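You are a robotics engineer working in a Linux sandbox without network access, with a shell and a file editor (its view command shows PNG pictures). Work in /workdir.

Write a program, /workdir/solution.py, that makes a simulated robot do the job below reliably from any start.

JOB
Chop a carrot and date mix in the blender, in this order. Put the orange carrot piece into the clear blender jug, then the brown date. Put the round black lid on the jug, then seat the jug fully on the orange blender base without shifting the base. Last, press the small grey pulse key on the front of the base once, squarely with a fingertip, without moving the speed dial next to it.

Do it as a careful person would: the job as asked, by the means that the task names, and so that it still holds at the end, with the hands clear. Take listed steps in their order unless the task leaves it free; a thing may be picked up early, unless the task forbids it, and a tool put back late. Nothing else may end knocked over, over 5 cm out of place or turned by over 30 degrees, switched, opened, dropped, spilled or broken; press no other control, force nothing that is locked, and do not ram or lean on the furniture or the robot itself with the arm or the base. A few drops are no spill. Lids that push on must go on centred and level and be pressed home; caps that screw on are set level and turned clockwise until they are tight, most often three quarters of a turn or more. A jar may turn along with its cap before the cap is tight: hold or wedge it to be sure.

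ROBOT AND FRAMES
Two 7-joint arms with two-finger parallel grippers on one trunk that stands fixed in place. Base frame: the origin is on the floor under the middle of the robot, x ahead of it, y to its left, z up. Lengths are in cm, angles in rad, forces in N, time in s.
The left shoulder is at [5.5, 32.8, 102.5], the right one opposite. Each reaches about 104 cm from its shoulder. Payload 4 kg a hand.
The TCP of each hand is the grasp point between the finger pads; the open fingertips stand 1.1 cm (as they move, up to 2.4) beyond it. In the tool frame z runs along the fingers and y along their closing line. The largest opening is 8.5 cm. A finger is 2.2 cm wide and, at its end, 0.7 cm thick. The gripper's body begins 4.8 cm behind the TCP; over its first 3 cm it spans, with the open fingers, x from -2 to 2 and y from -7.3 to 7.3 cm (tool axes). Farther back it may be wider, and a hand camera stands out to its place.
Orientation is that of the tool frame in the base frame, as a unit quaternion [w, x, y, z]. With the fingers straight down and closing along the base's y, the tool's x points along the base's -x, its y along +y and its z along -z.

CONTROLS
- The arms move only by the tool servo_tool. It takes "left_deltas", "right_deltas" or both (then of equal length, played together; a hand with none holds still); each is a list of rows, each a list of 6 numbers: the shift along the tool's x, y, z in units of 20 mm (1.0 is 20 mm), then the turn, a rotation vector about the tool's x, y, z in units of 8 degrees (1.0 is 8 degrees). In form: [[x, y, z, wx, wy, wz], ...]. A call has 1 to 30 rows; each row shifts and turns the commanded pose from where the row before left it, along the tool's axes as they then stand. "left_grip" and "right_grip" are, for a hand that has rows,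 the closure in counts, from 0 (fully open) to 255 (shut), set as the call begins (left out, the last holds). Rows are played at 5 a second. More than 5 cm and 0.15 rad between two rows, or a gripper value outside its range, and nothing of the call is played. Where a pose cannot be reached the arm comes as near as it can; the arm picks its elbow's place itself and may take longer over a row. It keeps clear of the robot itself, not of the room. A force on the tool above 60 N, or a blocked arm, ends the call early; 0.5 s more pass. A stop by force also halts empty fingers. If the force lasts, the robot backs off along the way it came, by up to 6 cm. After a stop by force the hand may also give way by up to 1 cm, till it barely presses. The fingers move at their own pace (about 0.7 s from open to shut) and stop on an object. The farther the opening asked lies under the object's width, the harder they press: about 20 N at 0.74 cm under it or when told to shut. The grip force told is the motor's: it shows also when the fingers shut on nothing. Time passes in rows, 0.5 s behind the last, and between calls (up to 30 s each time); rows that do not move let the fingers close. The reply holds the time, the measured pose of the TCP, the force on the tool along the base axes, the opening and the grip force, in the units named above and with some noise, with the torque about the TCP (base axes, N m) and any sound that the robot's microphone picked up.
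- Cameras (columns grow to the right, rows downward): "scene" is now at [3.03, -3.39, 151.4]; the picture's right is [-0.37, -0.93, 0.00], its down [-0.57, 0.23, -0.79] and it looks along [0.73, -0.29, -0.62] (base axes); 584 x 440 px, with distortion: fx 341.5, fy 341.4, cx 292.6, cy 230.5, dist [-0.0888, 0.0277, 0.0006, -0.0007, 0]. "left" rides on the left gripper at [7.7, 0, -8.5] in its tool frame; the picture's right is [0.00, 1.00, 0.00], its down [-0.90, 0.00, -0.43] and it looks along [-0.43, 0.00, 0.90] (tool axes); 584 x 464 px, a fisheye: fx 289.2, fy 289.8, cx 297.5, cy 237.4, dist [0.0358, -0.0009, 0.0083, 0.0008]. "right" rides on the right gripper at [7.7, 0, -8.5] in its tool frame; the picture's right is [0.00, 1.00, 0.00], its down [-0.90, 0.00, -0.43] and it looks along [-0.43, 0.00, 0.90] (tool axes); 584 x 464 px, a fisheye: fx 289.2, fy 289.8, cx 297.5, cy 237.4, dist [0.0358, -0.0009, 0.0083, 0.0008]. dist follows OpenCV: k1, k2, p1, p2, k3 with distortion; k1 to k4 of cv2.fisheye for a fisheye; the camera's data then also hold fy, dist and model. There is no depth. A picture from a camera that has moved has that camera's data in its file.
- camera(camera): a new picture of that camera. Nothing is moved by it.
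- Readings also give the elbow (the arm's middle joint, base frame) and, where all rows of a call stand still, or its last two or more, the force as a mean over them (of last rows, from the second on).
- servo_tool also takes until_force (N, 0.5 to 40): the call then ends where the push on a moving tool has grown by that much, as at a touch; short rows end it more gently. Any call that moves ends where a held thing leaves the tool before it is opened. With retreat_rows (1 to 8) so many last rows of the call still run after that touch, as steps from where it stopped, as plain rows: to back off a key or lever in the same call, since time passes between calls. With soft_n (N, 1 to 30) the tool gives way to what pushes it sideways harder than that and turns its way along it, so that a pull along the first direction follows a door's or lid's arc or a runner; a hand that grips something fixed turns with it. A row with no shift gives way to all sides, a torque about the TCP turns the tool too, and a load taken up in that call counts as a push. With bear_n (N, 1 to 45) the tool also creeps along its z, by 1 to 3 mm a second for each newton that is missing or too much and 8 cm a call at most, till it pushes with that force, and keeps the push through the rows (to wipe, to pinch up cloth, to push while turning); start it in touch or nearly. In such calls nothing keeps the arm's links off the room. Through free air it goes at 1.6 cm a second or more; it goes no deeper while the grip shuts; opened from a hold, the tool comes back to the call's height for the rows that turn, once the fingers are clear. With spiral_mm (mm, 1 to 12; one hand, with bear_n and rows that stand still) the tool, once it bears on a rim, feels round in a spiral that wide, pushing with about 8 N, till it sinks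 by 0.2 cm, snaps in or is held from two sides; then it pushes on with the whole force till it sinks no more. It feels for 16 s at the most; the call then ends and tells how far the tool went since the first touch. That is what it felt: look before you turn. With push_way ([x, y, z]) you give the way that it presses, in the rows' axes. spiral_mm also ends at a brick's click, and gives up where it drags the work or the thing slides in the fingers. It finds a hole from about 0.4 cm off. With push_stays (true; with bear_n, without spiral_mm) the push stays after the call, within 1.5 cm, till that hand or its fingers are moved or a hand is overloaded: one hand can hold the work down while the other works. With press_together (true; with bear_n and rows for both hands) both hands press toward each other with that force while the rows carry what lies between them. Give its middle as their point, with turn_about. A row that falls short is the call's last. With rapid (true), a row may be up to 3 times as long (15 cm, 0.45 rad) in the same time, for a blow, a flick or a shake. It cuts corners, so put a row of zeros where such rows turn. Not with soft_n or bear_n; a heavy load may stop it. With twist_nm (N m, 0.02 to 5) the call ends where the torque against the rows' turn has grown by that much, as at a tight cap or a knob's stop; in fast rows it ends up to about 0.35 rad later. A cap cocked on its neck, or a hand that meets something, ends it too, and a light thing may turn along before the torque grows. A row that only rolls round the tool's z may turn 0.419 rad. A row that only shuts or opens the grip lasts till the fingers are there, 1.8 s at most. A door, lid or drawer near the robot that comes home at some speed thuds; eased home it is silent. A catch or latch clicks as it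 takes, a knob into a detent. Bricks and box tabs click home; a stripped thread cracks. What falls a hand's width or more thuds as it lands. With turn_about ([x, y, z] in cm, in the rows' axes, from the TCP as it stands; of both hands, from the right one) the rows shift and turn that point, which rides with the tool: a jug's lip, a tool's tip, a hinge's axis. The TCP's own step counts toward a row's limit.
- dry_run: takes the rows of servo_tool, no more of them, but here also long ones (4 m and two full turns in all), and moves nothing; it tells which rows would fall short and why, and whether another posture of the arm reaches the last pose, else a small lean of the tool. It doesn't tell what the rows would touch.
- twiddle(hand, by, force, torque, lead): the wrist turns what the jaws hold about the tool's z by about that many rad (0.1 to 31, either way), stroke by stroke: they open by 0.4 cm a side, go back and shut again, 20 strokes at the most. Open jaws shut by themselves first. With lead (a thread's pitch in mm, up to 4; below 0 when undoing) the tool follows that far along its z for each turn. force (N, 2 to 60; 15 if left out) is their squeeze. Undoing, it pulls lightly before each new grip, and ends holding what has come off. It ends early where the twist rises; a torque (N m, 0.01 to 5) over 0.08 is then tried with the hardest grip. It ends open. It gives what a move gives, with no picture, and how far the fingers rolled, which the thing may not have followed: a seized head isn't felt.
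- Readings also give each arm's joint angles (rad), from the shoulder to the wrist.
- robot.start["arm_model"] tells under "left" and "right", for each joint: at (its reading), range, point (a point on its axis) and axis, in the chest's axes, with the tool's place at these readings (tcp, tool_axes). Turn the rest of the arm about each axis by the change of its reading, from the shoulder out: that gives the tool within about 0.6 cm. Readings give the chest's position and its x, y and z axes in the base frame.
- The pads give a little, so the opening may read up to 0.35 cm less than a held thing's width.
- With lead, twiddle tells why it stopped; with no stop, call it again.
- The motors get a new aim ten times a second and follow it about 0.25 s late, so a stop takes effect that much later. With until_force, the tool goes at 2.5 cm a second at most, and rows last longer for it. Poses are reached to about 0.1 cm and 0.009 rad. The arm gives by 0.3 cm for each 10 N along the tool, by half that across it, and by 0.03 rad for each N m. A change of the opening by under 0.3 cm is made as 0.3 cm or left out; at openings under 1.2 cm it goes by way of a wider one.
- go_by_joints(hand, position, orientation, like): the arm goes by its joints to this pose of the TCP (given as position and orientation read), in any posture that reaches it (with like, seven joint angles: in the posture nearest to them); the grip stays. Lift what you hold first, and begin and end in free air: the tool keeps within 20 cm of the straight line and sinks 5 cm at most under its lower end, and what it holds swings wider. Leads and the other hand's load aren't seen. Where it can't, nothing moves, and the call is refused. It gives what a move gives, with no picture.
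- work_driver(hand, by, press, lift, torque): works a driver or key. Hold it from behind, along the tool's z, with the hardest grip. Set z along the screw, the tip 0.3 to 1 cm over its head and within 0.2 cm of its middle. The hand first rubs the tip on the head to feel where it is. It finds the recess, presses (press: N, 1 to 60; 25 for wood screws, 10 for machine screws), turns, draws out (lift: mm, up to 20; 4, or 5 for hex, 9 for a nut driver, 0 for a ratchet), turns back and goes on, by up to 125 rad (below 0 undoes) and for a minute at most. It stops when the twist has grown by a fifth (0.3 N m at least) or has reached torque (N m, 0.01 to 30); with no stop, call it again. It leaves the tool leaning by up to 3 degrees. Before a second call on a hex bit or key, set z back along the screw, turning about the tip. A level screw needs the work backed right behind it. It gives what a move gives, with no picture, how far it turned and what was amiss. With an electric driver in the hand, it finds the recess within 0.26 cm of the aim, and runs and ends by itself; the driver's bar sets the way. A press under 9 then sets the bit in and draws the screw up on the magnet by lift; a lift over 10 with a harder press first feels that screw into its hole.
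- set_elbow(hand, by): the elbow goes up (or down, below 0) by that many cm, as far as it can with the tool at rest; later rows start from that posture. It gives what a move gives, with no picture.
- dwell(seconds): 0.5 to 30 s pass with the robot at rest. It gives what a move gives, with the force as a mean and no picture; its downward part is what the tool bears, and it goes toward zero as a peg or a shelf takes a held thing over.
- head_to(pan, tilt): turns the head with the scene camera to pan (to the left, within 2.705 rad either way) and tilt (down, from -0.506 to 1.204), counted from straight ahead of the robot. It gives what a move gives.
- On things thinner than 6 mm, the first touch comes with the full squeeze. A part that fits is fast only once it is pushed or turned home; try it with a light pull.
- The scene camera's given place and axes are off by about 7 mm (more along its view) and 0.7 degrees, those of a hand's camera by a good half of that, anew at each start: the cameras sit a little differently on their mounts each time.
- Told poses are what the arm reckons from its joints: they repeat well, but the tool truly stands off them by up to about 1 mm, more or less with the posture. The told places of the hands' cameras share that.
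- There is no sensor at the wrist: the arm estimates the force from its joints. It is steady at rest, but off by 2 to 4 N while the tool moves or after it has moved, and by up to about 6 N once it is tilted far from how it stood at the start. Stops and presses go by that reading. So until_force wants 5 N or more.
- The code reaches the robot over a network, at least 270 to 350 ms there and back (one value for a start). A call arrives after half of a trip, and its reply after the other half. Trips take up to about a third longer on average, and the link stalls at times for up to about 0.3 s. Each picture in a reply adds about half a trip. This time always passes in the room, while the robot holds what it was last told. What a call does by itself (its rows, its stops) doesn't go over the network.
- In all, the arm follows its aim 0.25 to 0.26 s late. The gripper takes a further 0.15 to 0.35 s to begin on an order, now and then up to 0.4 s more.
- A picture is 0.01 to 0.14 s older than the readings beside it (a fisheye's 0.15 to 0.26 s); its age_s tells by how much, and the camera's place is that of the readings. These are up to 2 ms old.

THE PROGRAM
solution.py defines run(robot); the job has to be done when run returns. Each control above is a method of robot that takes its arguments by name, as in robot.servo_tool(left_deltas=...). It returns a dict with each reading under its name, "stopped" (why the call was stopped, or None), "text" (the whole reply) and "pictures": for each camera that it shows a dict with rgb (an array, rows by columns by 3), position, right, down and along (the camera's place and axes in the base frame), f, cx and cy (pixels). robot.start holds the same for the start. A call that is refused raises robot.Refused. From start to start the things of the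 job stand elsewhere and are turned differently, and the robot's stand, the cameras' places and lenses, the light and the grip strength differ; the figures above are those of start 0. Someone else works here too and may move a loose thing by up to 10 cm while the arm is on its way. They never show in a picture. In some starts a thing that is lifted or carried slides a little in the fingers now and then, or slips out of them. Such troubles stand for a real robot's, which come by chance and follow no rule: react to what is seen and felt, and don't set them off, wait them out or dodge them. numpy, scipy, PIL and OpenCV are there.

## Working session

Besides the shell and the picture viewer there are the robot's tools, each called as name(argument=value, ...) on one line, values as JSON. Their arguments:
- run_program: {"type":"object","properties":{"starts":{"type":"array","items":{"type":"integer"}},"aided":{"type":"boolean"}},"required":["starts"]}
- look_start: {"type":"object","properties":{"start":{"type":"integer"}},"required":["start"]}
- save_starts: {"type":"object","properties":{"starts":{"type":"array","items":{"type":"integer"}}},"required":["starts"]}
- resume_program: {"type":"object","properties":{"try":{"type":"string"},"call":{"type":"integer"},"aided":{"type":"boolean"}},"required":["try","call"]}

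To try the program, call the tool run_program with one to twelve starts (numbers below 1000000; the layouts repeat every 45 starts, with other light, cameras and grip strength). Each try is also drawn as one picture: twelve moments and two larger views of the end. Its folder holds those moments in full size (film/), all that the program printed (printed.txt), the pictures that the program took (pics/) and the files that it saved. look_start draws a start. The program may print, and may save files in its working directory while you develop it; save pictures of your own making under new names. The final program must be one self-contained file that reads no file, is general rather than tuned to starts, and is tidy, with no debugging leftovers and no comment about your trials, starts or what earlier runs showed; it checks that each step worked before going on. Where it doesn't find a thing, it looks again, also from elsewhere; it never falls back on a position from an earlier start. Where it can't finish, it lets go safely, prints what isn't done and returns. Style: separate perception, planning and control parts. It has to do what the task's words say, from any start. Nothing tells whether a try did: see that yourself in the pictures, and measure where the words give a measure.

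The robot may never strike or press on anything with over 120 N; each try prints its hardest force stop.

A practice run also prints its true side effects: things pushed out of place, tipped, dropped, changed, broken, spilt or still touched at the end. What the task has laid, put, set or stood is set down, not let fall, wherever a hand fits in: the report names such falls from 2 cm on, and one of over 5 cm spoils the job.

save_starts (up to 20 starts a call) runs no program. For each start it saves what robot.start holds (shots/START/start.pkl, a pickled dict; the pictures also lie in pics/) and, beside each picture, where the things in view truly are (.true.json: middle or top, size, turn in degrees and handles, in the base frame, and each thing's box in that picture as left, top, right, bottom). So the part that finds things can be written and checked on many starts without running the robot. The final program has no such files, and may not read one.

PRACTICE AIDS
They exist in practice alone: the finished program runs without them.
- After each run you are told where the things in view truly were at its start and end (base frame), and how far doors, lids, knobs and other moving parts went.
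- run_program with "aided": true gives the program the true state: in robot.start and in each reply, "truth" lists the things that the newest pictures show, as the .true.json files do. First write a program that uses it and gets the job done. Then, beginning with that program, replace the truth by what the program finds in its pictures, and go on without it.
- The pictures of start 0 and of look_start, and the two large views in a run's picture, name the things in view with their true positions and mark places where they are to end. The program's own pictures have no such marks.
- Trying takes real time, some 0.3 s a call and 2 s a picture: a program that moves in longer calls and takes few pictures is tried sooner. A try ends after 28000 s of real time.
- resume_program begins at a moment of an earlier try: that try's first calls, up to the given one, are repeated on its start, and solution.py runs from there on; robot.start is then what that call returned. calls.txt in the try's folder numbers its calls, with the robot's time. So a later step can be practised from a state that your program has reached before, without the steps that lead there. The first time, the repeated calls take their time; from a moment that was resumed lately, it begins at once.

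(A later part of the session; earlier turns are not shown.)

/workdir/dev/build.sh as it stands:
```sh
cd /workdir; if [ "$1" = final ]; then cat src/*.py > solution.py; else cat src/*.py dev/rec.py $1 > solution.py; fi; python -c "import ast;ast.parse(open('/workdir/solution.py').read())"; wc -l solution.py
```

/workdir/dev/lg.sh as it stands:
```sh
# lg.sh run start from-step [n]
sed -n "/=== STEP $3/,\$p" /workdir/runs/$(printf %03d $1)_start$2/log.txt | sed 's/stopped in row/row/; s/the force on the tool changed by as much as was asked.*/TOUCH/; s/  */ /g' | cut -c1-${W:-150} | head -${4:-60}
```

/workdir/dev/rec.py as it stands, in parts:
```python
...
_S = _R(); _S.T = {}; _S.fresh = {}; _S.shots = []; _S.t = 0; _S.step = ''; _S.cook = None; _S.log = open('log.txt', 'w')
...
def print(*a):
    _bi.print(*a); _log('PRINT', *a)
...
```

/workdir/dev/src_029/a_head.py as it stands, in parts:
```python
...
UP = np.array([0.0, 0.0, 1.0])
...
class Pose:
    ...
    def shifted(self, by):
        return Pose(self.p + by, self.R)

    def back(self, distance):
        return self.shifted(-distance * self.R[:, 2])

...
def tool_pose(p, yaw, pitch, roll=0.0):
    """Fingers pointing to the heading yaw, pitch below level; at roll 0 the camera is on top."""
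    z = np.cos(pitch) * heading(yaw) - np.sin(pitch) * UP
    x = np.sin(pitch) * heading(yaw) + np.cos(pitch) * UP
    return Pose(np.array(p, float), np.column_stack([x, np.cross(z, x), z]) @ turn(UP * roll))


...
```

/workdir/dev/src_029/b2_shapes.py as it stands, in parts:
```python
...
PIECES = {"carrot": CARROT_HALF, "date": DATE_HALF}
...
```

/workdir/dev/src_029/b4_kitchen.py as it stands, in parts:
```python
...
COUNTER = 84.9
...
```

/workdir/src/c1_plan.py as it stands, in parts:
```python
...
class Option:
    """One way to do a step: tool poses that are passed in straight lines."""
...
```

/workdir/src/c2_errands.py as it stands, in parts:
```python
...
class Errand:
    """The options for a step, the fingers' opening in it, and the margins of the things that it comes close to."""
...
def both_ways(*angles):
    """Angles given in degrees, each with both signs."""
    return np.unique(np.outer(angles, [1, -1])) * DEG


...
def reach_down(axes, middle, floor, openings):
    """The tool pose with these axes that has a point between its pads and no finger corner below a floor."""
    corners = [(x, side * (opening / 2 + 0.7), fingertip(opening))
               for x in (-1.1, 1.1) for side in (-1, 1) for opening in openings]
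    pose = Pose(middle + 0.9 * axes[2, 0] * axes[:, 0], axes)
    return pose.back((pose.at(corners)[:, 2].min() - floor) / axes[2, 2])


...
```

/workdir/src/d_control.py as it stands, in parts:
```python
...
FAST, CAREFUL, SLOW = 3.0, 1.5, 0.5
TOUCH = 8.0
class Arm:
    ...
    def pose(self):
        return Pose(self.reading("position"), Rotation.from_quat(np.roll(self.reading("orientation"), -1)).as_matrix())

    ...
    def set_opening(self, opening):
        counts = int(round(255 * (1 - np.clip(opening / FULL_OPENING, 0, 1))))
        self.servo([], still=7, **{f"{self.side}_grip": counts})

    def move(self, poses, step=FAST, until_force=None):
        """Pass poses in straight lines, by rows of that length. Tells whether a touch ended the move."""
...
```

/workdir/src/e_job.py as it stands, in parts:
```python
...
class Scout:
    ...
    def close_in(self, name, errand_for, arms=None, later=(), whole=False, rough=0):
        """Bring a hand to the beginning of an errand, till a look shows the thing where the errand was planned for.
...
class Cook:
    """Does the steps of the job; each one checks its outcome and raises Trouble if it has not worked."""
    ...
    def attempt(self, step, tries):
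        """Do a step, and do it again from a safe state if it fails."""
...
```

View /workdir/dev/v.png

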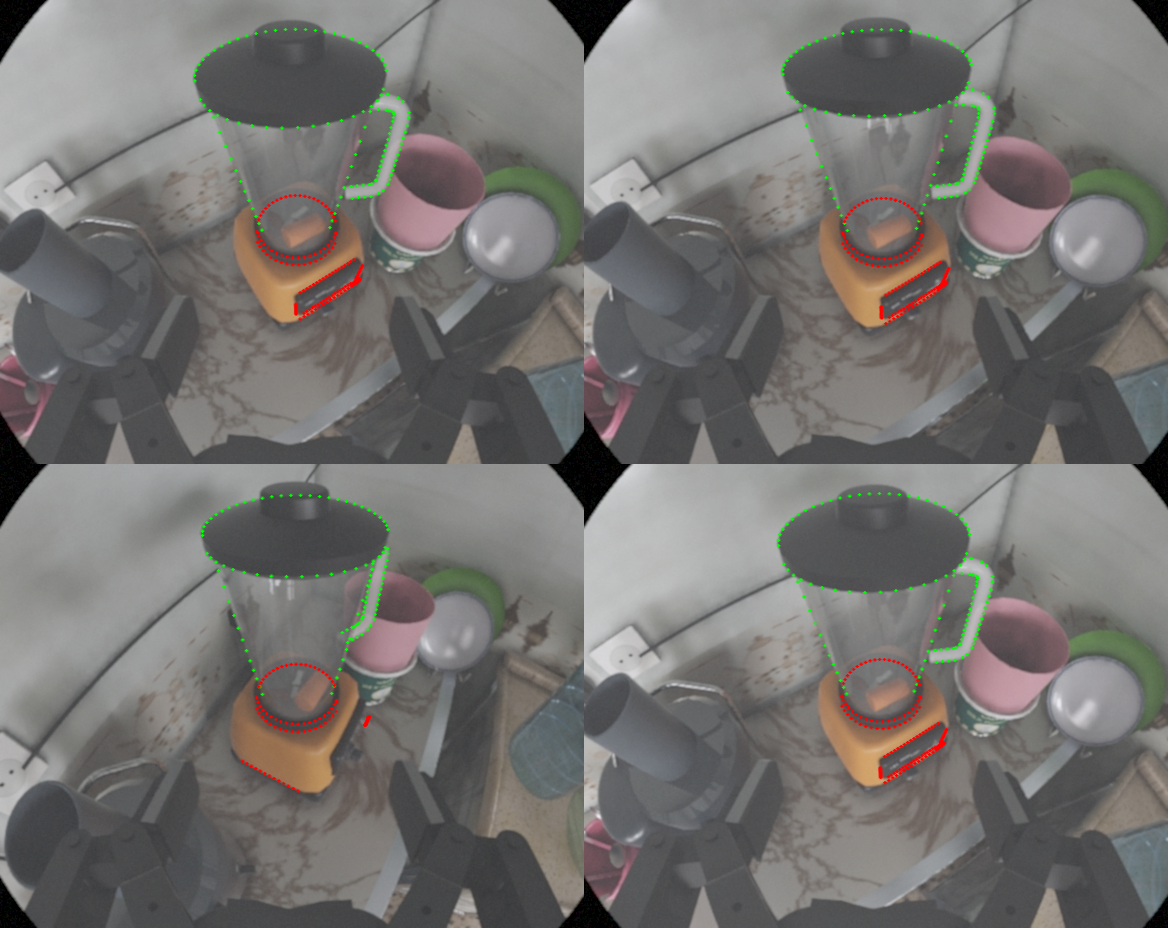

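```bash
cd /workdir && sed -n "/INJECT seat/,\$p" runs/030_start106/log.txt | sed 's/stopped in row/row/; s/the force on the tool changed by as much as was asked.*/TOUCH/; s/  */ /g' | cut -c1-150 | head -50; echo ------; W=170 sh dev/lg.sh 30 137 date 130 | grep -v "see .* \(base\|jug\|lid\)" | grep -v JOINTS
```

```text
 299 PRINT INJECT seat off
 299 PRINT [ 0.25 -0.97 0. ]
 299 PIC 37 right eye [-17.8 1.6 35.6]
 299 HELD 37 find_hooked_jug s0.71 n81 err [-0.18 0.11 0. ] -3deg tilt 0.1/2
 301 R servo 6 [-6.3 -4. 35.3] F [ 0. 2.1 -4.9] T [-0.01 0.61 0.14] w 8.53
 305 R servo 16 force=12.0 [-6.3 -3.9 33.7] F [-1.9 2.7 1.2] T [0.1 0.05 0.1 ] w 8.53
 307 R servo 5 [-6.3 -4. 35.4] F [ 0.1 2.4 -7. ] T [-0.22 0.44 -0.01] w 8.53
 308 R servo 2 [-6.3 -4. 35.7] F [ 0.3 1. -5.6] T [-0.07 0.54 0.01] w 8.53
 308 PIC 38 right eye [-16.7 1.2 34. ]
 308 HELD 38 find_hooked_jug s0.72 n82 err [-0.24 0.02 0.09] -3deg tilt 0.7/3
 310 R servo 3 [-6.9 -3.7 35.1] F [ 1.4 0.9 -4.9] T [ 0.09 0.62 -0.12] w 8.53
 314 R servo 16 force=12.0 [-7. -3.6 33.4] F [-1.5 3.8 2.9] T [0.34 0.32 0.12] w 8.53
 316 R servo 5 [-7. -3.7 35.2] F [-0.5 1.7 -4.8] T [0. 0.67 0.1 ] w 8.48
 316 PIC 39 right eye [-17.3 1.5 33.7]
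 316 HELD 39 find_hooked_jug s0.42 n83 err [-0.13 0.37 0.34] -3deg tilt 0.2/7
 318 R servo 3 [-6.6 -3.6 34.8] F [-0.6 1.2 -6. ] T [-0.13 0.5 0.22] w 8.48
 322 R servo 16 force=12.0 [-6.9 -3.9 33.6] F [-6.3 2.9 3.7] T [0.16 0.46 0.26] w 8.48
 324 R servo 5 [-6.5 -3.6 34.9] F [ 0.8 2.1 -6.2] T [-0.13 0.6 -0.1 ] w 8.48
 326 R servo 3 [-7. -4. 35.6] F [ 1.1 2.6 -6.3] T [-0.15 0.63 -0.12] w 8.48
 326 PIC 40 right eye [-17.3 1.2 34. ]
 326 HELD 40 find_hooked_jug none
 326 PRINT Trouble: the jug does not lie right in the hand.
 332 R servo 23 [-26.3 17.3 36.9] F [ 0.7 2.2 -5.8] T [ 0.02 0.54 -0.15] w 8.48
 332 plan R cost 0.08 (0.00) lead 1 route None yaw -68 pitch -1 [0.7 0.84 0.55 2.05 1.41 1.24 1.78]
 334 R servo 8 [-25.7 18.2 18.6] F [-0.5 1.9 -5.7] T [-0.1 0.55 0.1 ] w 8.48
 340 R servo 25 force=13.6 [-25.6 18.4 15.8] F [-0.8 2. 6.9] T [0.26 0.24 0.11] w 8.48
 342 R servo 7 [-26. 17.5 15.8] F [1.2 3.8 3.4] w 8.48
 345 R servo 7 _grip=75 [-26.1 17.4 15.6] F [0.5 2.2 0.6] w 6.01
 347 R servo 4 [-26.6 18.7 15.9] F [-0.1 2.1 -0.3] w 6.01
 350 R servo 7 _grip=210 [-26.6 18.7 15.9] F [-0.1 2.1 -0.3] w 1.48
 352 R servo 5 [-28.5 23.8 15.8] F [0.3 0.8 0.5] w 1.48
 352 plan R cost 0.67 (0.07) lead None route 3 yaw -54 pitch 50 [-0.19 0.67 0.11 0.79 0.42 1.2 2.3 ]
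 354 R JOINTS err 0.03 q [0.74 0.5 0.15 1.99 0.97 1.54 1.76] [-37.3 28.2 19.9] F [1. 1.6 0.5] w 1.48
 358 R JOINTS err 0.02 q [0.69 0.03 0.46 1.1 0.82 1.39 2.13] [-24.6 24.7 57. ] F [-1.1 -0.6 -0.4] w 1.48
 361 R JOINTS err 0.01 q [-0.19 0.67 0.11 0.79 0.42 1.2 2.3 ] [-5. 7. 29.8] F [-1.5 0.4 0.2] w 1.48
 361 plan R cost 0.07 (0.07) lead 1 route None yaw -54 pitch 50 [-0.19 0.67 0.12 0.79 0.42 1.2 2.3 ]
 362 R servo 2 [-5. 7. 29.8] F [-1.4 0.5 0.2] w 1.48
 366 R servo 7 _grip=0 [-5.1 7. 29.8] F [-1.3 0.5 0.1] w 8.48
 366 PIC 41 right eye [-11.9 16.4 31.6]
 366 see 41 r base s0.73 n91 err [ 0.03 0.06 -0.03] 0deg
 371 R servo 7 _grip=255 [-5.1 7.1 29.8] F [-1.3 0.5 0.1] w 0.0
 371 plan R cost 0.59 (0.00) lead None route 3 yaw -68 pitch -1 [0.72 0.83 0.09 1.94 1.2 1.68 1.84]
 373 R JOINTS err 0.01 q [-0.16 0.56 0. 0.85 0.65 1.36 2.39] [-11. 8.4 35.4] F [-1.1 0.4 -0.2] w 0.0
 376 R JOINTS err 0.03 q [ 0.47 0.49 -0.02 1.13 0.55 1.23 2.3 ] [-14.8 51.9 27.6] F [-1.1 -0.8 -0.6] w 0.0
 379 R JOINTS err 0.00 q [0.72 0.83 0.09 1.94 1.2 1.68 1.84] [-31.2 31.5 17.6] F [ 0.9 2.4 -0.7] w 0.0
 379 plan R cost 0.00 (0.00) lead 1 route None yaw -68 pitch -1 [0.72 0.83 0.09 1.94 1.2 1.68 1.84]
 380 R servo 2 [-31.2 31.5 17.6] F [ 1.1 2.6 -0.8] w 0.0
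 380 PIC 42 right eye [-41.6 36.7 16.5]
 380 see 42 r base s0.82 n110 at [ 0.1 -0. -0. ] yaw -5 tilt 0.0
 380 see 42 r jug s0.58 n163 err [ 0.07 0.03 -0.03] 2deg
------
 78 === STEP date
 78 plan L cost 2.80 (0.73) lead None route 2 yaw -28 pitch 65 [ 1.1 0.35 1.85 2.34 -0.85 0.66 -2.17]
 92 plan L cost 2.15 (0.73) lead 1 route None yaw -28 pitch 65 [ 1.09 0.37 1.85 2.34 -0.87 0.68 -2.15]
 94 L servo 2 [-17.9 56.8 10.1] F [ 1.7 -1.1 0. ] w 4.52
 94 PIC 9 left eye [-26.6 61.3 14.3]
 94 see 9 l date s0.81 n24 err [0.45 0.24 0. ] 8deg
 100 L servo 21 force=8.0 [-14.6 55.2 2.8] F [-0.1 -0.6 0.3] w 4.52
 103 L servo 7 _grip=255 [-14.6 55.2 2.8] F [-0.1 -0.5 0.4] w 0.84
 105 L servo 5 [-14.7 55. 8.8] F [ 1. 0.1 -2.2] w 0.84
 105 plan L cost 0.73 (0.42) lead 3 route None yaw -78 pitch 59 [ 0.75 0.54 1.29 1.17 -0.94 1.44 -2.26]
 105 PRINT INJECT drop date
 108 L servo 7 [-14.6 54.9 26.6] F [-0.8 0.1 -2.3] w 0.84
 110 L servo 5 _grip=100 [-14.6 54.9 26.6] F [-0.8 0.1 -2.2] w 5.16 !! heard: thud, thud
 113 L servo 7 _grip=255 [-14.6 54.9 26.6] F [-0.8 0.1 -2.4] w 0.0
 113 PRINT Trouble: the date slipped out of the fingers.
 113 plan L cost 2.14 (0.73) lead 3 route None yaw -48 pitch 65 [ 1.35 -0.06 1.96 2.29 -0.38 0.51 -2.22]
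 119 L servo 7 [-17.1 57.7 26.6] F [ 2.2 0. -0.6] w 0.0
 122 L servo 7 [-17.2 57.7 10.2] F [-0.4 1.2 -0.2] w 0.0
 125 L servo 7 _grip=119 [-17.2 57.7 10.1] F [-0.4 1.1 -0.4] w 4.56
 125 PIC 10 left eye [-23.9 64.9 14.4]
 125 see 10 l date none
 125 PIC 11 scene eye [-73.4 57.1 66.4]
 125 plan L cost 0.19 (0.09) lead 1 route None yaw -48 pitch 75 [ 1.3 0.27 2.2 1.87 -0.43 1.3 -2.15]
 129 L servo 6 [-18.9 59.7 23.6] F [ 1.7 -0.4 -1.5] w 4.56
 129 plan L cost 0.11 (0.00) lead 1 route None yaw 41 pitch 65 [ 1.12 0.31 1.21 1.67 0.13 1.33 -1.53]
 132 L servo 8 [-20.3 54.1 23. ] F [-0.2 -0.4 -0.7] w 4.56
 134 L servo 9 [-21.7 48.6 22.6] F [-0.9 1.3 -0.2] w 4.56
 137 L servo 7 _grip=0 [-21.7 48.6 22.6] F [-0.9 1.2 -0.3] w 8.52
 137 PIC 12 left eye [-19.2 51. 32.7]
 137 see 12 l date none
 137 PIC 13 scene eye [-73.4 57.1 66.4]
 137 plan L cost 0.05 (0.00) lead 1 route None yaw 41 pitch 65 [ 1.36 -0.13 1.21 1.8 0.54 1.48 -1.8 ]
 141 L servo 5 [-21. 58.6 25.6] F [ 0.1 0.2 -1.2] w 8.52
 141 PIC 14 left eye [-18.5 61. 35.7]
 141 see 14 l date s0.79 n24 err [ 0.14 -0.4 0.5 ] 11deg
 147 L servo 7 _grip=119 [-21. 58.6 25.6] F [ 0.2 0.5 -1.3] w 4.52
 147 plan L cost 1.33 (0.97) lead 3 route None yaw -98 pitch 65 [ 1.4 -0.93 1.89 1.45 0.46 1.31 -1.72]
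 151 L servo 10 [-5.2 71.1 25.5] F [ 0.4 -0.7 0.1] w 4.52
 153 L servo 9 [-1.4 74.1 10.2] F [ 1.5 0.6 -1.3] w 4.52
 153 PIC 15 left eye [-0.1 83.8 14.4]
 153 see 15 l date s0.75 n24 err [-0.06 0. 0.5 ] 11deg
 159 L servo 18 force=8.0 [-1.6 71.3 2.8] F [1.4 1.1 0.4] w 4.52
 162 L servo 7 _grip=255 [-1.4 71.5 3.1] F [0.8 1.6 5.4] w 0.0
 165 L servo 7 _grip=119 [-1.4 71.5 3.1] F [ 0.6 0.2 -0.6] w 4.52
 165 PRINT Trouble: the fingers missed the date.
 167 L servo 7 [-1.3 74.5 9.8] F [ 2.9 1. -1.1] w 4.52
 169 L servo 2 [-1.1 74.6 10.1] F [ 1.8 -0.1 -1.8] w 4.52
 169 plan L cost 1.16 (0.73) lead 1 route None yaw -118 pitch 65 [ 1.54 -1.03 1.87 1.23 0.55 1.56 -1.44]
 172 L servo 4 [ 0.1 74.2 10. ] F [ 1. -0.1 -0.5] w 4.52
 172 PIC 16 left eye [ 4.5 83. 14.2]
 172 see 16 l date s0.74 n24 err [ 0.14 -0.1 0.5 ] 4deg
 172 plan L cost 1.09 (0.73) lead 3 route None yaw -98 pitch 65 [ 1.41 -0.93 1.88 1.46 0.46 1.31 -1.73]
 175 L servo 6 [-1.4 73.9 10.1] F [ 1.9 1.2 -0.8] w 4.52
 175 PIC 17 left eye [-0.2 83.6 14.4]
 175 see 17 l date s0.74 n24 err [-0.06 -0.1 0.5 ] 4deg
 181 L servo 19 force=8.0 [-1.9 70.8 2.8] F [0.5 0.1 0.6] w 4.52
 184 L servo 7 _grip=255 [-1.8 70.9 3.1] F [0.6 1.6 4.5] w 0.0
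 187 L servo 7 _grip=119 [-1.8 70.9 3.1] F [ 1.8 0.5 -0.6] w 4.52
 187 PRINT Trouble: the fingers missed the date.
 190 L servo 7 [-1.4 73.9 9.8] F [ 2.2 -1.6 -2.4] w 4.52
 190 plan L cost 1.04 (0.73) lead 3 route None yaw -98 pitch 65 [ 1.4 -0.92 1.89 1.46 0.45 1.31 -1.72]
 193 L servo 4 [-1.5 74.1 10.1] F [ 1.7 -0.7 -1.4] w 4.52
 193 PIC 18 left eye [-0.3 83.8 14.3]
 193 see 18 l date s0.74 n24 err [ 0.04 -0.1 0.5 ] 9deg
 193 plan L cost 1.42 (0.97) lead 3 route None yaw -98 pitch 65 [ 1.39 -0.9 1.88 1.5 0.45 1.28 -1.73]
 196 L servo 4 [-2.5 73.4 10. ] F [ 0.9 0.3 -1.5] w 4.52
 196 PIC 19 left eye [-1.3 83.1 14.3]
 196 see 19 l date s0.74 n24 err [ 0.04 -0.1 0.5 ] 9deg
 202 L servo 18 force=8.0 [-3. 70.1 2.9] F [0.7 0.8 0.2] w 4.52
 204 L servo 7 _grip=255 [-2.8 70.2 3.2] F [0.9 2.1 5.7] w 0.0
 208 L servo 7 _grip=119 [-2.8 70.2 3.2] F [ 1.6 0.4 -1. ] w 4.6
 208 PRINT Trouble: the fingers missed the date.
 210 L servo 7 [-2.6 73.3 9.7] F [ 1. 0.1 -2.6] w 4.6
 211 L servo 2 [-2.5 73.4 10.1] F [ 1.2 0.8 -3.9] w 4.6
 211 plan L cost 1.41 (0.97) lead 1 route None yaw -98 pitch 65 [ 1.39 -0.9 1.89 1.5 0.44 1.28 -1.73]
 214 L servo 2 [-2.5 73.4 10.1] F [ 1.2 0.8 -3.9] w 4.6
 214 PIC 20 left eye [-1.3 83.1 14.3]
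 214 see 20 l date s0.79 n24 err [-0.06 -0.1 0.5 ] 3deg
 220 L servo 19 force=8.0 [-3.9 69.8 2.8] F [0.8 0.8 0.4] w 4.6
 223 L servo 7 _grip=255 [-3.8 69.8 3. ] F [0.8 1.3 4. ] w 0.0
 226 L servo 7 _grip=117 [-3.7 69.9 2.9] F [ 1.2 -0.3 0.4] w 4.6
 226 PRINT Trouble: the fingers missed the date.
 228 L servo 7 [-3.2 72.9 10. ] F [ 1.5 0.1 -1.9] w 4.6
 228 PRINT Not done: put the date into the jug; put the lid on; seat the jug on the base; press the pulse key; take the hand away.
 228 PRINT t 228 real 426 cpu 40 pics 21
```

```bash
cd /workdir && grep -h "Trouble" runs/02[569]_*/printed.txt | sort | uniq -c | sort -rn; for d in runs/02[569]_* runs/030*; do sed -n "/=== STEP date/,/=== STEP put_lid/p" $d/log.txt | awk -v d=$d '/ plan /{p=$6" "$(NF-8)" "$0} /_grip=255/{match(p,/\([0-9.]+\)/); c=substr(p,RSTART,RLENGTH); match(p,/pitch [0-9]+/); print d, c, substr(p,RSTART,RLENGTH), $0}' | sed 's/  */ /g; s/servo 7 _grip=255//' | cut -c6-110; done; grep -n "DATE_HALF\|^PIECES\|CARROT_HALF =" src/b2_shapes.py
```

```text
      5 Trouble: the date was not found.
      4 Trouble: the jug was not found.
      4 Trouble: the fingers missed the lid.
      3 Trouble: the lid slipped out of the fingers.
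      1 Trouble: the lid met the jug's rim.
      1 Trouble: a finger met something on the way to the lid.
025_start0 (0.76) pitch 81 74 L  [-6.8 71.9 2.9] F [-0.5 -1.6 1.8] w 1.41
025_start1 (0.73) pitch 66 69 R  [-15.6 78.9 2.8] F [ 0.4 -0.3 -0.9] w 0.84
025_start15 (1.49) pitch 64 68 L  [-13.2 55.7 2.9] F [ 0.6 -0.6 -0.4] w 1.12
025_start33 (0.18) pitch 78 63 R  [-15.6 63.2 2.7] F [-0.3 0.2 0.9] w 1.33
025_start42 (0.97) pitch 66 69 R  [-15.9 55.6 2.8] F [1.3 0.9 1.4] w 1.48
025_start44 (0.73) pitch 66 63 R  [-14. 62.5 2.8] F [-1. 0.8 -0.5] w 0.99
025_start6 (0.18) pitch 77 62 L  [-17.8 73.4 2.7] F [ 1.6 -2.4 2. ] w 1.15
026_start1 (0.43) pitch 78 67 R  [-15.3 78.6 2.7] F [ 1.4 -1.2 -0.5] w 0.87
026_start10 (2.48) pitch 64 73 R  [-11.3 71.8 3.2] F [ 2.6 -0.8 0.1] w 0.85
026_start19 (0.97) pitch 66 94 R  [-11.3 63.6 2.8] F [-0.5 0.1 -1.4] w 0.84
026_start26 (0.18) pitch 77 75 R  [-11.5 67.6 2.8] F [0.2 0.6 0.8] w 1.05
026_start27 (0.97) pitch 65 63 L  [-12.5 65.1 2.8] F [-1.4 -0.2 1.4] w 1.32
026_start3 (0.00) pitch 89 61 R  [-24.4 78.4 2.6] F [-0.1 0. -1. ] w 1.08
026_start31 (1.72) pitch 66 63 R  [-12.2 68.8 2.8] F [ 0.6 -0.9 2. ] w 1.27
026_start35 (0.18) pitch 77 61 L  [-16. 73.5 2.7] F [-1.2 -0.1 0.3] w 1.17
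026_start43 (0.97) pitch 66 72 L  [-1.7 71.3 2.9] F [0.1 0.5 2.2] w 1.2
026_start5 (0.18) pitch 78 71 R  [-11.2 69.2 2.7] F [0.2 1. 0.6] w 1.65
026_start7 (0.97) pitch 66 86 R  [-13. 60.8 3.1] F [-1.9 -0.4 2.4] w 1.0
026_start9 (0.43) pitch 77 72 R  [-14.6 66.5 2.6] F [0.2 0.6 0.7] w 1.43
029_start146 (0.00) pitch 90 85 R  [-25.9 57.5 2.5] F [ 0.6 0.2 -0.4] w 1.44
029_start192 (0.18) pitch 77 76 R  [-25.6 55.6 2.7] F [-1. 0.2 1.6] w 1.33
029_start239 (0.97) pitch 65 71 R  [-14.7 77.7 2.8] F [ 0.5 -0.1 1.2] w 1.19
029_start287 (0.00) pitch 89 93 R  [-24.3 55.9 2.6] F [ 0.2 0. -1.2] w 1.39
029_start336 (0.94) pitch 75 59 R  [-8.3 71.7 2.8] F [-0.8 1.3 -2.9] w 1.36
029_start384 (0.18) pitch 78 67 R  [-22.5 75.3 2.7] F [-0.5 -0.7 -0.9] w 1.41
029_start435 (0.18) pitch 77 87 R  [-25.8 58.2 2.7] F [-1.8 0.5 -0.4] w 1.35
029_start482 (0.18) pitch 77 71 L  [-12.4 68.9 2.8] F [0.5 0.5 1.6] w 1.53
029_start531 (0.00) pitch 90 65 L  [-23.4 78.9 2.5] F [-0.3 0.5 1. ] w 1.28
029_start579 (1.19) pitch 75 76 R  [-14.5 63. 2.9] F [0.3 0.2 0.6] w 1.2
029_start626 (0.94) pitch 75 70 R  [-11. 73.8 2.9] F [-3.4 0.5 0.4] w 1.24
029_start98 (0.97) pitch 66 65 R  [-13.4 61.7 2.8] F [ 1.5 -0.3 1.7] w 1.32
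030_start106 (0.18) pitch 77 77 R  [-20.3 61.2 2.8] F [-1.6 0.7 1.8] w 1.27
030_start106 (0.05) pitch 75 87 R  [-20.5 61.2 26.5] F [-0.2 -0.7 -0.5] w 0.0
030_start106 (2.48) pitch 64 108 R  [-7.3 81.1 3.3] F [-1.7 -0.3 3.2] w 1.04
030_start137 (0.73) pitch 65 103 L  [-14.6 55.2 2.8] F [-0.1 -0.5 0.4] w 0.84
030_start137 (0.42) pitch 59 113 L  [-14.6 54.9 26.6] F [-0.8 0.1 -2.4] w 0.0
030_start137 (0.97) pitch 65 162 L  [-1.4 71.5 3.1] F [0.8 1.6 5.4] w 0.0
030_start137 (0.73) pitch 65 184 L  [-1.8 70.9 3.1] F [0.6 1.6 4.5] w 0.0
030_start137 (0.97) pitch 65 204 L  [-2.8 70.2 3.2] F [0.9 2.1 5.7] w 0.0
030_start137 (0.97) pitch 65 223 L  [-3.8 69.8 3. ] F [0.8 1.3 4. ] w 0.0
030_start177 (0.97) pitch 66 158 R  [-15.7 55.7 2.8] F [-0.6 0.3 -0.6] w 1.15
030_start177 (0.05) pitch 75 168 R  [-15.6 55.7 26.8] F [ 0.5 -0.1 0.9] w 0.0
030_start88 (0.97) pitch 66 76 L  [-1.8 70.8 2.8] F [-0.3 2.4 1.5] w 1.36
030_start88 (0.18) pitch 78 120 R  [-17.3 64.3 2.7] F [-1.6 1.6 -1.1] w 1.32
030_start88 (0.05) pitch 75 140 R  [-19.2 21.1 29.6] F [-0.4 -0.4 -1.4] w 0.0
30:CARROT_HALF = np.array([2.75, 1.5, 1.45])
31:DATE_HALF = np.array([1.75, 0.8, 0.75])
32:PIECES = {"carrot": CARROT_HALF, "date": DATE_HALF}
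```

```bash
cd /workdir/dev && cat > x4.py <<'EOF'


def _grasps(piece, lean, floor, ahead):
    length, radius, height = PIECES['date']
    opening, options = 2 * np.hypot(length, radius) + 0.7, []
    for askew, flip, l in product(both_ways(0, 20), (0, np.pi), both_ways(lean)):
        axes = tool_pose(piece.p, piece.yaw + askew + flip, np.pi / 2 - l).R
        grasp = reach_down(axes, piece.p + height * UP + ahead * axes[2, 0] * axes[:, 0], COUNTER + floor, (opening, 2 * radius))
        options.append(Option([grasp.back(8), grasp, grasp.shifted(6 * UP)], (askew / 0.5) ** 2))
    return Errand(options, opening, {'date': 0})
def _run(robot):
    cook = Cook(robot); cook.attempt(cook.scout.survey, 1)
    def trial(lean, floor, ahead):
        arm, (hover, grasp, lifted) = cook.scout.close_in('date', partial(_grasps, lean=lean, floor=floor, ahead=ahead))
        t = _S.T['date']
        touched = arm.move([grasp.back(2), grasp], CAREFUL, TOUCH)
        f0, z0 = arm.force, arm.pose.p[2]
        arm.set_opening(0); w = arm.opening; f = arm.force - f0; z = arm.pose.p[2] - z0
        arm.move([grasp.shifted(2.0 * UP)], CAREFUL); w2 = arm.opening
        print('lean', lean, 'floor', floor, 'ahead', ahead, 'date z %.1f tilt %s' % (t['centre'][2], t.get('tilt')), 'touched', touched, 'w', w, w2, 'dF', f, 'dz %.2f %.2f' % (z0 - grasp.p[2], z))
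        arm.set_opening(4.5); arm.move([hover])
    for a in [(24, .11, 0), (24, .11, 0), (24, -.1, 0), (24, -.3, 0), (24, .11, .7), (24, -.1, .7), (36, .11, 0), (36, -.1, 0), (36, -.3, 0), (36, -.1, .7), (12, .11, 0), (12, -.1, 0), (24, .11, -.7), (24, -.1, -.7), (24, .11, 0), (24, -.1, 0)]:
        try: trial(*a)
        except Trouble as e: print(a, e)
EOF
cd .. && sh dev/build.sh dev/x4.py
```

```text
2245 solution.py
```

run_program(starts=[3,6,33,137], aided=true)

```text
start 3: the program ran to its end; ended at 979 s after 441 calls; force stops 0; side effects: date on the floor; picture: runs/031_start3/film.png
truly, at the start (base frame, cm): carrot piece middle [58.8, 0.4, 86.3], turned 176.0 degrees; blender jar middle [56.0, -47.8, 97.5], turned 131.0 degrees; date middle [56.0, 11.5, 85.8], turned 20.0 degrees; blender lid middle [59.4, -24.4, 87.5], turned 176.0 degrees; blender drive top [75.1, -68.7, 101.5], turned -94.0 degrees; blender pulse key middle [64.4, -71.9, 96.4], slid to -0.0 (shut 0.0, open 0.4); blender speed dial middle [64.2, -65.7, 95.7], turned to 0.0 degrees (shut 0.0, open 100.0); blender beater middle [57.7, -46.3, 88.0], turned to -0.0 degrees (shut 0.0, open 360.0); juicer switch middle [72.0, -43.5, 91.5], turned to -0.0 degrees (shut 0.0, open 44.0); centrifugal juicer middle [78.3, -35.5, 102.9], turned -94.0 degrees; steel table spoon middle [77.4, -15.7, 94.1], turned 68.0 degrees; steel table spoon middle [74.1, -10.4, 94.1], turned -4.0 degrees; faceted water tumbler middle [73.1, 37.4, 93.8], turned 176.0 degrees; steel table spoon middle [83.4, -14.2, 94.0], turned 140.0 degrees; steel table spoon middle [78.2, -5.7, 94.1], turned -76.0 degrees; cutlery basket middle [79.4, -10.8, 91.5], turned 176.0 degrees
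truly, at the end (base frame, cm): carrot piece middle [58.8, 0.4, 86.3], turned 176.0 degrees; blender jar middle [56.0, -47.8, 97.5], turned 131.0 degrees; date middle [10.1, 35.0, 0.2], turned 15.0 degrees; blender lid middle [59.4, -24.4, 87.5], turned 176.0 degrees; blender jar mouth top [57.7, -46.3, 109.9], turned 131.0 degrees; blender drive top [75.1, -68.7, 101.5], turned -94.0 degrees; blender pulse key middle [64.4, -71.9, 96.4], slid to -0.0 (shut 0.0, open 0.4); blender speed dial middle [64.2, -65.7, 95.7], turned to 0.0 degrees (shut 0.0, open 100.0); blender beater middle [57.7, -46.3, 88.0], turned to -0.0 degrees (shut 0.0, open 360.0); 10 litre water bottle middle [23.5, -81.9, 108.0], turned 176.0 degrees; blender middle [75.0, -68.7, 93.9], turned -94.0 degrees; small pail middle [66.6, -89.1, 103.0], turned 176.0 degrees; juicer switch middle [72.0, -43.5, 91.5], turned to -0.0 degrees (shut 0.0, open 44.0); milk powder tin middle [66.6, -89.1, 90.7], turned -134.0 degrees; faceted water tumbler middle [73.1, 37.4, 93.8], turned 176.0 degrees; centrifugal juicer middle [78.3, -35.5, 102.9], turned -94.0 degrees
truly, parts that move: blender pulse key slides from 0 (shut) to 4 (open) mm: -0 at the start, -0 to -0 on the way, -0 at the end; blender speed dial turns from 0 (shut) to 100 (open) degrees: 0 at the start, 0 to 0 on the way, 0 at the end; blender beater turns from 0 (shut) to 360 (open) degrees: -0 at the start, -0 to -0 on the way, -0 at the end; juicer switch turns from 0 (shut) to 44 (open) degrees: -0 at the start, -0 to -0 on the way, -0 at the end; tin low cupboard door turns from 0 (shut) to 100 (open) degrees: 0 at the start, 0 to 0 on the way, 0 at the end
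lean 24 floor 0.11 ahead 0 date z 85.8 tilt 12 touched False w 1.08 1.05 dF [0. 0. 0.] dz -0.02 0.02
lean 24 floor 0.11 ahead 0 date z 85.4 tilt 112 touched False w 1.0 1.0 dF [ 0.3  0.4 -0.5] dz 0.02 -0.02
lean 24 floor -0.1 ahead 0 date z 85.4 tilt 109 touched False w 0.97 0.97 dF [0.7 0.5 1.5] dz 0.00 0.18
lean 24 floor -0.3 ahead 0 date z 85.1 tilt 122 touched False w 0.97 0.89 dF [-2.5  0.1  4.4] dz 0.12 0.29
lean 24 floor 0.11 ahead 0.7 date z 85.6 tilt 69 touched False w 1.0 0.97 dF [-0.2  0.   0.1] dz -0.02 0.03
lean 24 floor -0.1 ahead 0.7 date z 85.1 tilt 125 touched False w 0.97 0.97 dF [0.3 1.2 2.3] dz -0.01 0.18
lean 36 floor 0.11 ahead 0 date z 85.6 tilt 14 touched False w 0.97 0.97 dF [0.1 0.1 0.1] dz -0.01 0.02
(36, -0.1, 0) the left arm finds no free way
lean 36 floor -0.3 ahead 0 date z 85.1 tilt 125 touched False w 1.08 1.08 dF [ 2.3 -1.7  3. ] dz 0.16 0.20
(36, -0.1, 0.7) the date was not found
(12, 0.11, 0) the date was not found
(12, -0.1, 0) the date was not found
(24, 0.11, -0.7) the date was not found
(24, -0.1, -0.7) the date was not found
(24, 0.11, 0) the date was not found
(24, -0.1, 0) the date was not found
t 976 real 1695 cpu 146 pics 174

start 6: the program ran to its end; ended at 293 s after 141 calls; force stops 0; side effects: none; picture: runs/031_start6/film.png
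truly, at the start (base frame, cm): carrot piece middle [32.3, 48.1, 86.3], turned -133.0 degrees; blender jar middle [68.0, 15.5, 97.5], turned -178.0 degrees; date middle [30.4, 54.5, 85.8], turned 67.0 degrees; blender lid middle [51.9, 32.9, 87.5], turned -133.0 degrees; blender jar mouth top [67.9, 17.8, 109.9], turned -178.0 degrees; blender drive top [96.2, 17.2, 101.5], turned -43.0 degrees; blender speed dial middle [87.0, 10.6, 95.7], turned to 0.0 degrees (shut 0.0, open 100.0); 20 litre water bottle middle [51.5, -38.9, 111.0], turned -133.0 degrees; dish liquid bottle middle [35.5, -47.2, 102.9], turned -103.0 degrees; steel table spoon middle [50.3, 53.1, 94.1], turned 47.0 degrees; steel table spoon middle [49.3, 59.2, 94.1], turned -25.0 degrees; cutlery basket middle [54.0, 57.0, 91.5], turned -133.0 degrees; steel table spoon middle [59.1, 58.0, 94.0], turned -169.0 degrees; steel table spoon middle [54.7, 62.1, 94.0], turned -97.0 degrees; 10 litre water bottle middle [73.9, -31.2, 108.0], turned -133.0 degrees; centrifugal juicer middle [72.5, 40.6, 102.9], turned -43.0 degrees
truly, at the end (base frame, cm): carrot piece middle [32.3, 48.1, 86.3], turned -133.0 degrees; blender jar middle [68.0, 15.5, 97.5], turned -178.0 degrees; date middle [36.0, 57.4, 85.3], turned 115.0 degrees; blender lid middle [51.9, 32.9, 87.5], turned -133.0 degrees; blender jar mouth top [67.9, 17.8, 109.9], turned -178.0 degrees; blender drive top [96.2, 17.2, 101.5], turned -43.0 degrees; blender speed dial middle [87.0, 10.6, 95.7], turned to 0.0 degrees (shut 0.0, open 100.0); steel table spoon middle [49.3, 59.2, 94.1], turned -25.0 degrees; steel table spoon middle [50.3, 53.1, 94.1], turned 47.0 degrees; cutlery basket middle [54.0, 57.0, 91.5], turned -133.0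 degrees; steel table spoon middle [54.7, 62.1, 94.0], turned -97.0 degrees; 20 litre water bottle middle [51.5, -38.9, 111.0], turned -133.0 degrees; dish liquid bottle middle [35.5, -47.2, 102.9], turned -103.0 degrees; steel table spoon middle [56.6, 52.4, 94.1], turned 119.0 degrees; steel table spoon middle [59.1, 58.0, 94.0], turned -169.0 degrees; faceted water tumbler middle [12.6, 82.6, 93.8], turned -133.0 degrees
truly, parts that move: blender speed dial turns from 0 (shut) to 100 (open) degrees: 0 at the start, 0 to 0 on the way, 0 at the end
lean 24 floor 0.11 ahead 0 date z 85.8 tilt 12 touched False w 1.15 1.15 dF [0.  0.  0.1] dz 0.09 0.01
lean 24 floor 0.11 ahead 0 date z 85.4 tilt 111 touched False w 1.15 1.15 dF [0.6 0.1 0.2] dz 0.02 0.03
lean 24 floor -0.1 ahead 0 date z 85.4 tilt 110 touched False w 1.12 1.09 dF [1.2 1.1 1.6] dz 0.04 0.13
lean 24 floor -0.3 ahead 0 date z 85.4 tilt 109 touched True w 1.12 1.09 dF [ 0.6 -2.   3.2] dz 0.14 0.23
lean 24 floor 0.11 ahead 0.7 date z 85.6 tilt 21 touched False w 1.04 1.04 dF [0.  0.5 0. ] dz 0.03 0.02
lean 24 floor -0.1 ahead 0.7 date z 85.3 tilt 108 touched False w 1.12 1.12 dF [ 1.4 -1.1  3.5] dz 0.03 0.17
lean 36 floor 0.11 ahead 0 date z 85.3 tilt 108 touched False w 1.01 0.84 dF [ 0.8 -0.6  1.6] dz 0.06 0.13
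lean 36 floor -0.1 ahead 0 date z 85.3 tilt 108 touched False w 1.12 1.04 dF [ 2.3 -2.2  3.4] dz -0.04 0.23
lean 36 floor -0.3 ahead 0 date z 85.3 tilt 108 touched False w 1.09 1.04 dF [-0.6  0.2  3. ] dz 0.16 0.19
lean 36 floor -0.1 ahead 0.7 date z 85.6 tilt 23 touched False w 1.09 1.09 dF [-1.   0.5  1.9] dz -0.05 0.22
lean 12 floor 0.11 ahead 0 date z 85.3 tilt 108 touched False w 1.04 1.01 dF [-0.7  0.5  1.9] dz -0.07 0.16
lean 12 floor -0.1 ahead 0 date z 85.3 tilt 108 touched False w 1.09 1.01 dF [ 1.8 -0.9  4.4] dz 0.04 0.21
lean 24 floor 0.11 ahead -0.7 date z 85.3 tilt 108 touched False w 1.01 1.01 dF [0.1 0.1 0. ] dz -0.06 0.03
lean 24 floor -0.1 ahead -0.7 date z 85.3 tilt 118 touched False w 0.0 0.0 dF [0.5 2.  8.4] dz -0.06 0.55
lean 24 floor 0.11 ahead 0 date z 85.3 tilt 118 touched False w 0.0 0.0 dF [ 0.7 -2.2  7.1] dz 0.00 0.40
lean 24 floor -0.1 ahead 0 date z 85.3 tilt 118 touched False w 0.48 0.0 dF [-0.6  0.4  9.4] dz -0.01 0.54
t 292 real 526 cpu 19 pics 29

start 33: the program ran to its end; ended at 327 s after 152 calls; force stops 0; side effects: none; picture: runs/031_start33/film.png
truly, at the start (base frame, cm): carrot piece middle [61.1, 12.8, 86.3], turned -173.0 degrees; blender jar middle [67.5, -35.1, 97.5], turned 142.0 degrees; date middle [67.5, 9.1, 85.8], turned 10.0 degrees; blender lid middle [66.3, -11.4, 87.5], turned -173.0 degrees; blender jar mouth top [68.9, -33.3, 109.9], turned 142.0 degrees; blender drive top [90.2, -51.9, 101.5], turned -83.0 degrees; blender pulse key middle [80.2, -57.1, 96.4], slid to -0.0 (shut 0.0, open 0.4); blender speed dial middle [78.9, -51.0, 95.7], turned to 0.0 degrees (shut 0.0, open 100.0); 20 litre water bottle middle [19.8, -66.2, 111.0], turned -173.0 degrees; blender beater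 middle [68.9, -33.3, 88.0], turned to -0.0 degrees (shut 0.0, open 360.0); faceted water tumbler middle [68.2, 51.9, 93.8], turned -173.0 degrees; 10 litre water bottle middle [42.0, -74.7, 108.0], turned -173.0 degrees
truly, at the end (base frame, cm): carrot piece middle [61.1, 12.8, 86.3], turned -173.0 degrees; blender jar middle [67.5, -35.1, 97.5], turned 142.0 degrees; date middle [69.0, 9.6, 85.3], turned 47.0 degrees; blender lid middle [66.3, -11.4, 87.5], turned -173.0 degrees; blender jar mouth top [68.9, -33.3, 109.9], turned 142.0 degrees; blender drive top [90.2, -51.9, 101.5], turned -83.0 degrees; blender speed dial middle [78.9, -51.0, 95.7], turned to 0.0 degrees (shut 0.0, open 100.0); steel table spoon middle [78.1, 5.1, 94.1], turned 7.0 degrees; cutlery basket middle [83.4, 5.7, 91.5], turned -173.0 degrees; steel table spoon middle [82.4, 0.5, 94.1], turned 79.0 degrees; steel table spoon middle [87.3, 9.2, 94.0], turned -137.0 degrees; steel table spoon middle [87.9, 3.1, 94.0], turned 151.0 degrees; centrifugal juicer middle [87.0, -18.8, 102.9], turned -83.0 degrees; 20 litre water bottle middle [19.8, -66.2, 111.0], turned -173.0 degrees; juicer switch middle [82.3, -27.8, 91.5], turned to -0.0 degrees (shut 0.0, open 44.0); centrifugal juicer cord middle [102.0, -8.7, 93.5]
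truly, parts that move: blender pulse key slides from 0 (shut) to 4 (open) mm: -0 at the start, -0 to -0 on the way, -0 at the end; blender speed dial turns from 0 (shut) to 100 (open) degrees: 0 at the start, 0 to 0 on the way, 0 at the end; blender beater turns from 0 (shut) to 360 (open) degrees: -0 at the start, -0 to -0 on the way, -0 at the end; juicer switch turns from 0 (shut) to 44 (open) degrees: -0 at the start, -0 to -0 on the way, -0 at the end
lean 24 floor 0.11 ahead 0 date z 85.8 tilt 12 touched False w 1.33 1.33 dF [ 0.  -0.1  0. ] dz -0.03 0.05
lean 24 floor 0.11 ahead 0 date z 85.4 tilt 115 touched False w 1.27 1.27 dF [0.  0.  0.1] dz 0.05 0.02
lean 24 floor -0.1 ahead 0 date z 85.4 tilt 121 touched False w 1.27 1.25 dF [-0.6  0.1  2.7] dz -0.04 0.24
lean 24 floor -0.3 ahead 0 date z 85.4 tilt 121 touched False w 1.25 1.25 dF [-0.5  1.4  3.3] dz 0.13 0.25
lean 24 floor 0.11 ahead 0.7 date z 85.3 tilt 120 touched False w 1.25 1.25 dF [ 0.1  0.1 -0.1] dz 0.05 0.03
lean 24 floor -0.1 ahead 0.7 date z 85.3 tilt 120 touched False w 1.25 1.25 dF [-2.1  0.8  3.3] dz 0.00 0.17
lean 36 floor 0.11 ahead 0 date z 85.7 tilt 7 touched False w 1.25 1.25 dF [0.  0.1 0. ] dz 0.03 0.03
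lean 36 floor -0.1 ahead 0 date z 85.7 tilt 11 touched False w 1.25 1.25 dF [-1.   0.7  1.7] dz 0.01 0.14
lean 36 floor -0.3 ahead 0 date z 85.4 tilt 121 touched False w 1.33 1.33 dF [ 1.6 -0.5  0.8] dz 0.17 0.20
lean 36 floor -0.1 ahead 0.7 date z 85.4 tilt 121 touched False w 1.2 1.2 dF [-0.9 -0.1  2. ] dz -0.03 0.21
lean 12 floor 0.11 ahead 0 date z 85.3 tilt 120 touched False w 1.2 1.2 dF [-0.4  0.2  0.2] dz 0.01 -0.01
lean 12 floor -0.1 ahead 0 date z 85.3 tilt 120 touched False w 1.25 1.25 dF [-1.6  0.8  3.2] dz -0.07 0.24
lean 24 floor 0.11 ahead -0.7 date z 85.3 tilt 120 touched False w 1.2 1.2 dF [-0.2  0.1  0.1] dz -0.07 0.05
lean 24 floor -0.1 ahead -0.7 date z 85.3 tilt 120 touched False w 1.25 1.25 dF [-0.9  1.5  3.3] dz -0.01 0.20
lean 24 floor 0.11 ahead 0 date z 85.4 tilt 121 touched False w 1.2 1.2 dF [ 1.   0.5 -0.1] dz 0.00 0.03
lean 24 floor -0.1 ahead 0 date z 85.4 tilt 121 touched False w 1.25 1.25 dF [-0.9  1.1  3.4] dz -0.05 0.23
t 327 real 596 cpu 24 pics 34

start 137: the program ran to its end; ended at 300 s after 131 calls; force stops 1, the hardest at 60 N; side effects: none; picture: runs/031_start137/film.png
truly, at the start (base frame, cm): carrot piece middle [29.8, 51.0, 86.3], turned -133.0 degrees; blender jar middle [65.9, 19.0, 97.5], turned -178.0 degrees; date middle [43.2, 47.0, 85.8], turned -154.0 degrees; blender lid middle [49.5, 36.1, 87.5], turned -133.0 degrees; blender jar mouth top [65.8, 21.2, 109.9], turned -178.0 degrees; blender drive top [94.1, 21.0, 101.5], turned -43.0 degrees; blender speed dial middle [84.9, 14.3, 95.7], turned to 0.0 degrees (shut 0.0, open 100.0); 10 litre water bottle middle [72.5, -27.7, 108.0], turned -133.0 degrees; 20 litre water bottle middle [50.2, -35.7, 111.0], turned -133.0 degrees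; steel table spoon middle [47.7, 56.3, 94.1], turned 48.0 degrees; steel table spoon middle [46.6, 62.4, 94.1], turned -24.0 degrees; cutlery basket middle [51.3, 60.2, 91.5], turned -133.0 degrees; steel table spoon middle [56.4, 61.3, 94.0], turned -169.0 degrees; deep plastic bowl middle [62.1, -58.2, 115.4], turned -133.0 degrees; dish liquid bottle middle [34.3, -44.2, 102.9], turned -103.0 degrees; centrifugal juicer middle [70.0, 44.1, 102.9], turned -43.0 degrees
truly, at the end (base frame, cm): carrot piece middle [29.8, 51.0, 86.3], turned -133.0 degrees; blender jar middle [65.9, 19.0, 97.5], turned -178.0 degrees; date middle [44.1, 44.9, 85.1], turned 164.0 degrees; blender lid middle [49.6, 36.0, 87.6], turned -133.0 degrees; blender jar mouth top [65.8, 21.2, 109.9], turned -178.0 degrees; blender drive top [94.1, 21.0, 101.5], turned -43.0 degrees; blender speed dial middle [84.9, 14.3, 95.7], turned to 0.0 degrees (shut 0.0, open 100.0); steel table spoon middle [47.7, 56.3, 94.1], turned 48.0 degrees; 10 litre water bottle middle [72.5, -27.7, 108.0], turned -133.0 degrees; steel table spoon middle [53.9, 55.7, 94.1], turned 119.0 degrees; steel table spoon middle [46.6, 62.4, 94.1], turned -24.0 degrees; cutlery basket middle [51.3, 60.2, 91.5], turned -133.0 degrees; 20 litre water bottle middle [50.2, -35.7, 111.0], turned -133.0 degrees; steel table spoon middle [56.4, 61.3, 94.0], turned -169.0 degrees; steel table spoon middle [51.9, 65.4, 94.0], turned -97.0 degrees; centrifugal juicer middle [70.0, 44.1, 102.9], turned -43.0 degrees
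truly, parts that move: blender speed dial turns from 0 (shut) to 100 (open) degrees: 0 at the start, 0 to 0 on the way, 0 at the end; juicer switch turns from 0 (shut) to 44 (open) degrees: -0 at the start, -0 to -0 on the way, -0 at the end; blender pulse key slides from 0 (shut) to 4 (open) mm: -0 at the start, -0 to -0 on the way, -0 at the end; blender beater turns from 0 (shut) to 360 (open) degrees: -0 at the start, -0 to -0 on the way, -0 at the end
lean 24 floor 0.11 ahead 0 date z 85.8 tilt 12 touched False w 0.88 0.88 dF [ 0.2 -0.1  0.1] dz 0.00 0.03
lean 24 floor 0.11 ahead 0 date z 85.3 tilt 113 touched False w 0.0 0.0 dF [-1.  -3.4  6.8] dz -0.05 0.39
(24, -0.1, 0) the left arm met something
lean 24 floor -0.3 ahead 0 date z 85.3 tilt 112 touched False w 0.48 0.4 dF [ 2.1 -0.8  6. ] dz 0.14 0.38
lean 24 floor 0.11 ahead 0.7 date z 85.3 tilt 104 touched False w 0.56 0.36 dF [-0.8  0.1  1.9] dz 0.01 0.11
lean 24 floor -0.1 ahead 0.7 date z 85.3 tilt 104 touched False w 0.6 0.6 dF [-0.3  0.3  7.8] dz -0.08 0.44
lean 36 floor 0.11 ahead 0 date z 85.3 tilt 103 touched False w 0.52 0.52 dF [0.6 0.3 2.2] dz -0.03 0.13
lean 36 floor -0.1 ahead 0 date z 85.3 tilt 103 touched False w 0.64 0.64 dF [-1.  -0.8  3.4] dz 0.09 0.12
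lean 36 floor -0.3 ahead 0 date z 85.3 tilt 103 touched True w 0.64 0.64 dF [ 1.  -0.6  3.5] dz 0.14 0.20
lean 36 floor -0.1 ahead 0.7 date z 85.3 tilt 103 touched False w 0.64 0.64 dF [0.1 0.2 5.8] dz 0.13 0.23
(12, 0.11, 0) neither arm finds room for it
(12, -0.1, 0) neither arm finds room for it
lean 24 floor 0.11 ahead -0.7 date z 85.3 tilt 103 touched False w 0.4 0.4 dF [2.  0.2 3.2] dz -0.06 0.16
lean 24 floor -0.1 ahead -0.7 date z 85.1 tilt 118 touched False w 0.0 0.0 dF [-0.4 -0.3  7.7] dz -0.06 0.39
lean 24 floor 0.11 ahead 0 date z 85.1 tilt 118 touched False w 0.0 0.0 dF [-0.7  1.1  5.6] dz -0.06 0.28
lean 24 floor -0.1 ahead 0 date z 85.1 tilt 118 touched False w 0.0 0.0 dF [-2.9  1.6 10. ] dz -0.04 0.50
t 300 real 551 cpu 34 pics 26
```

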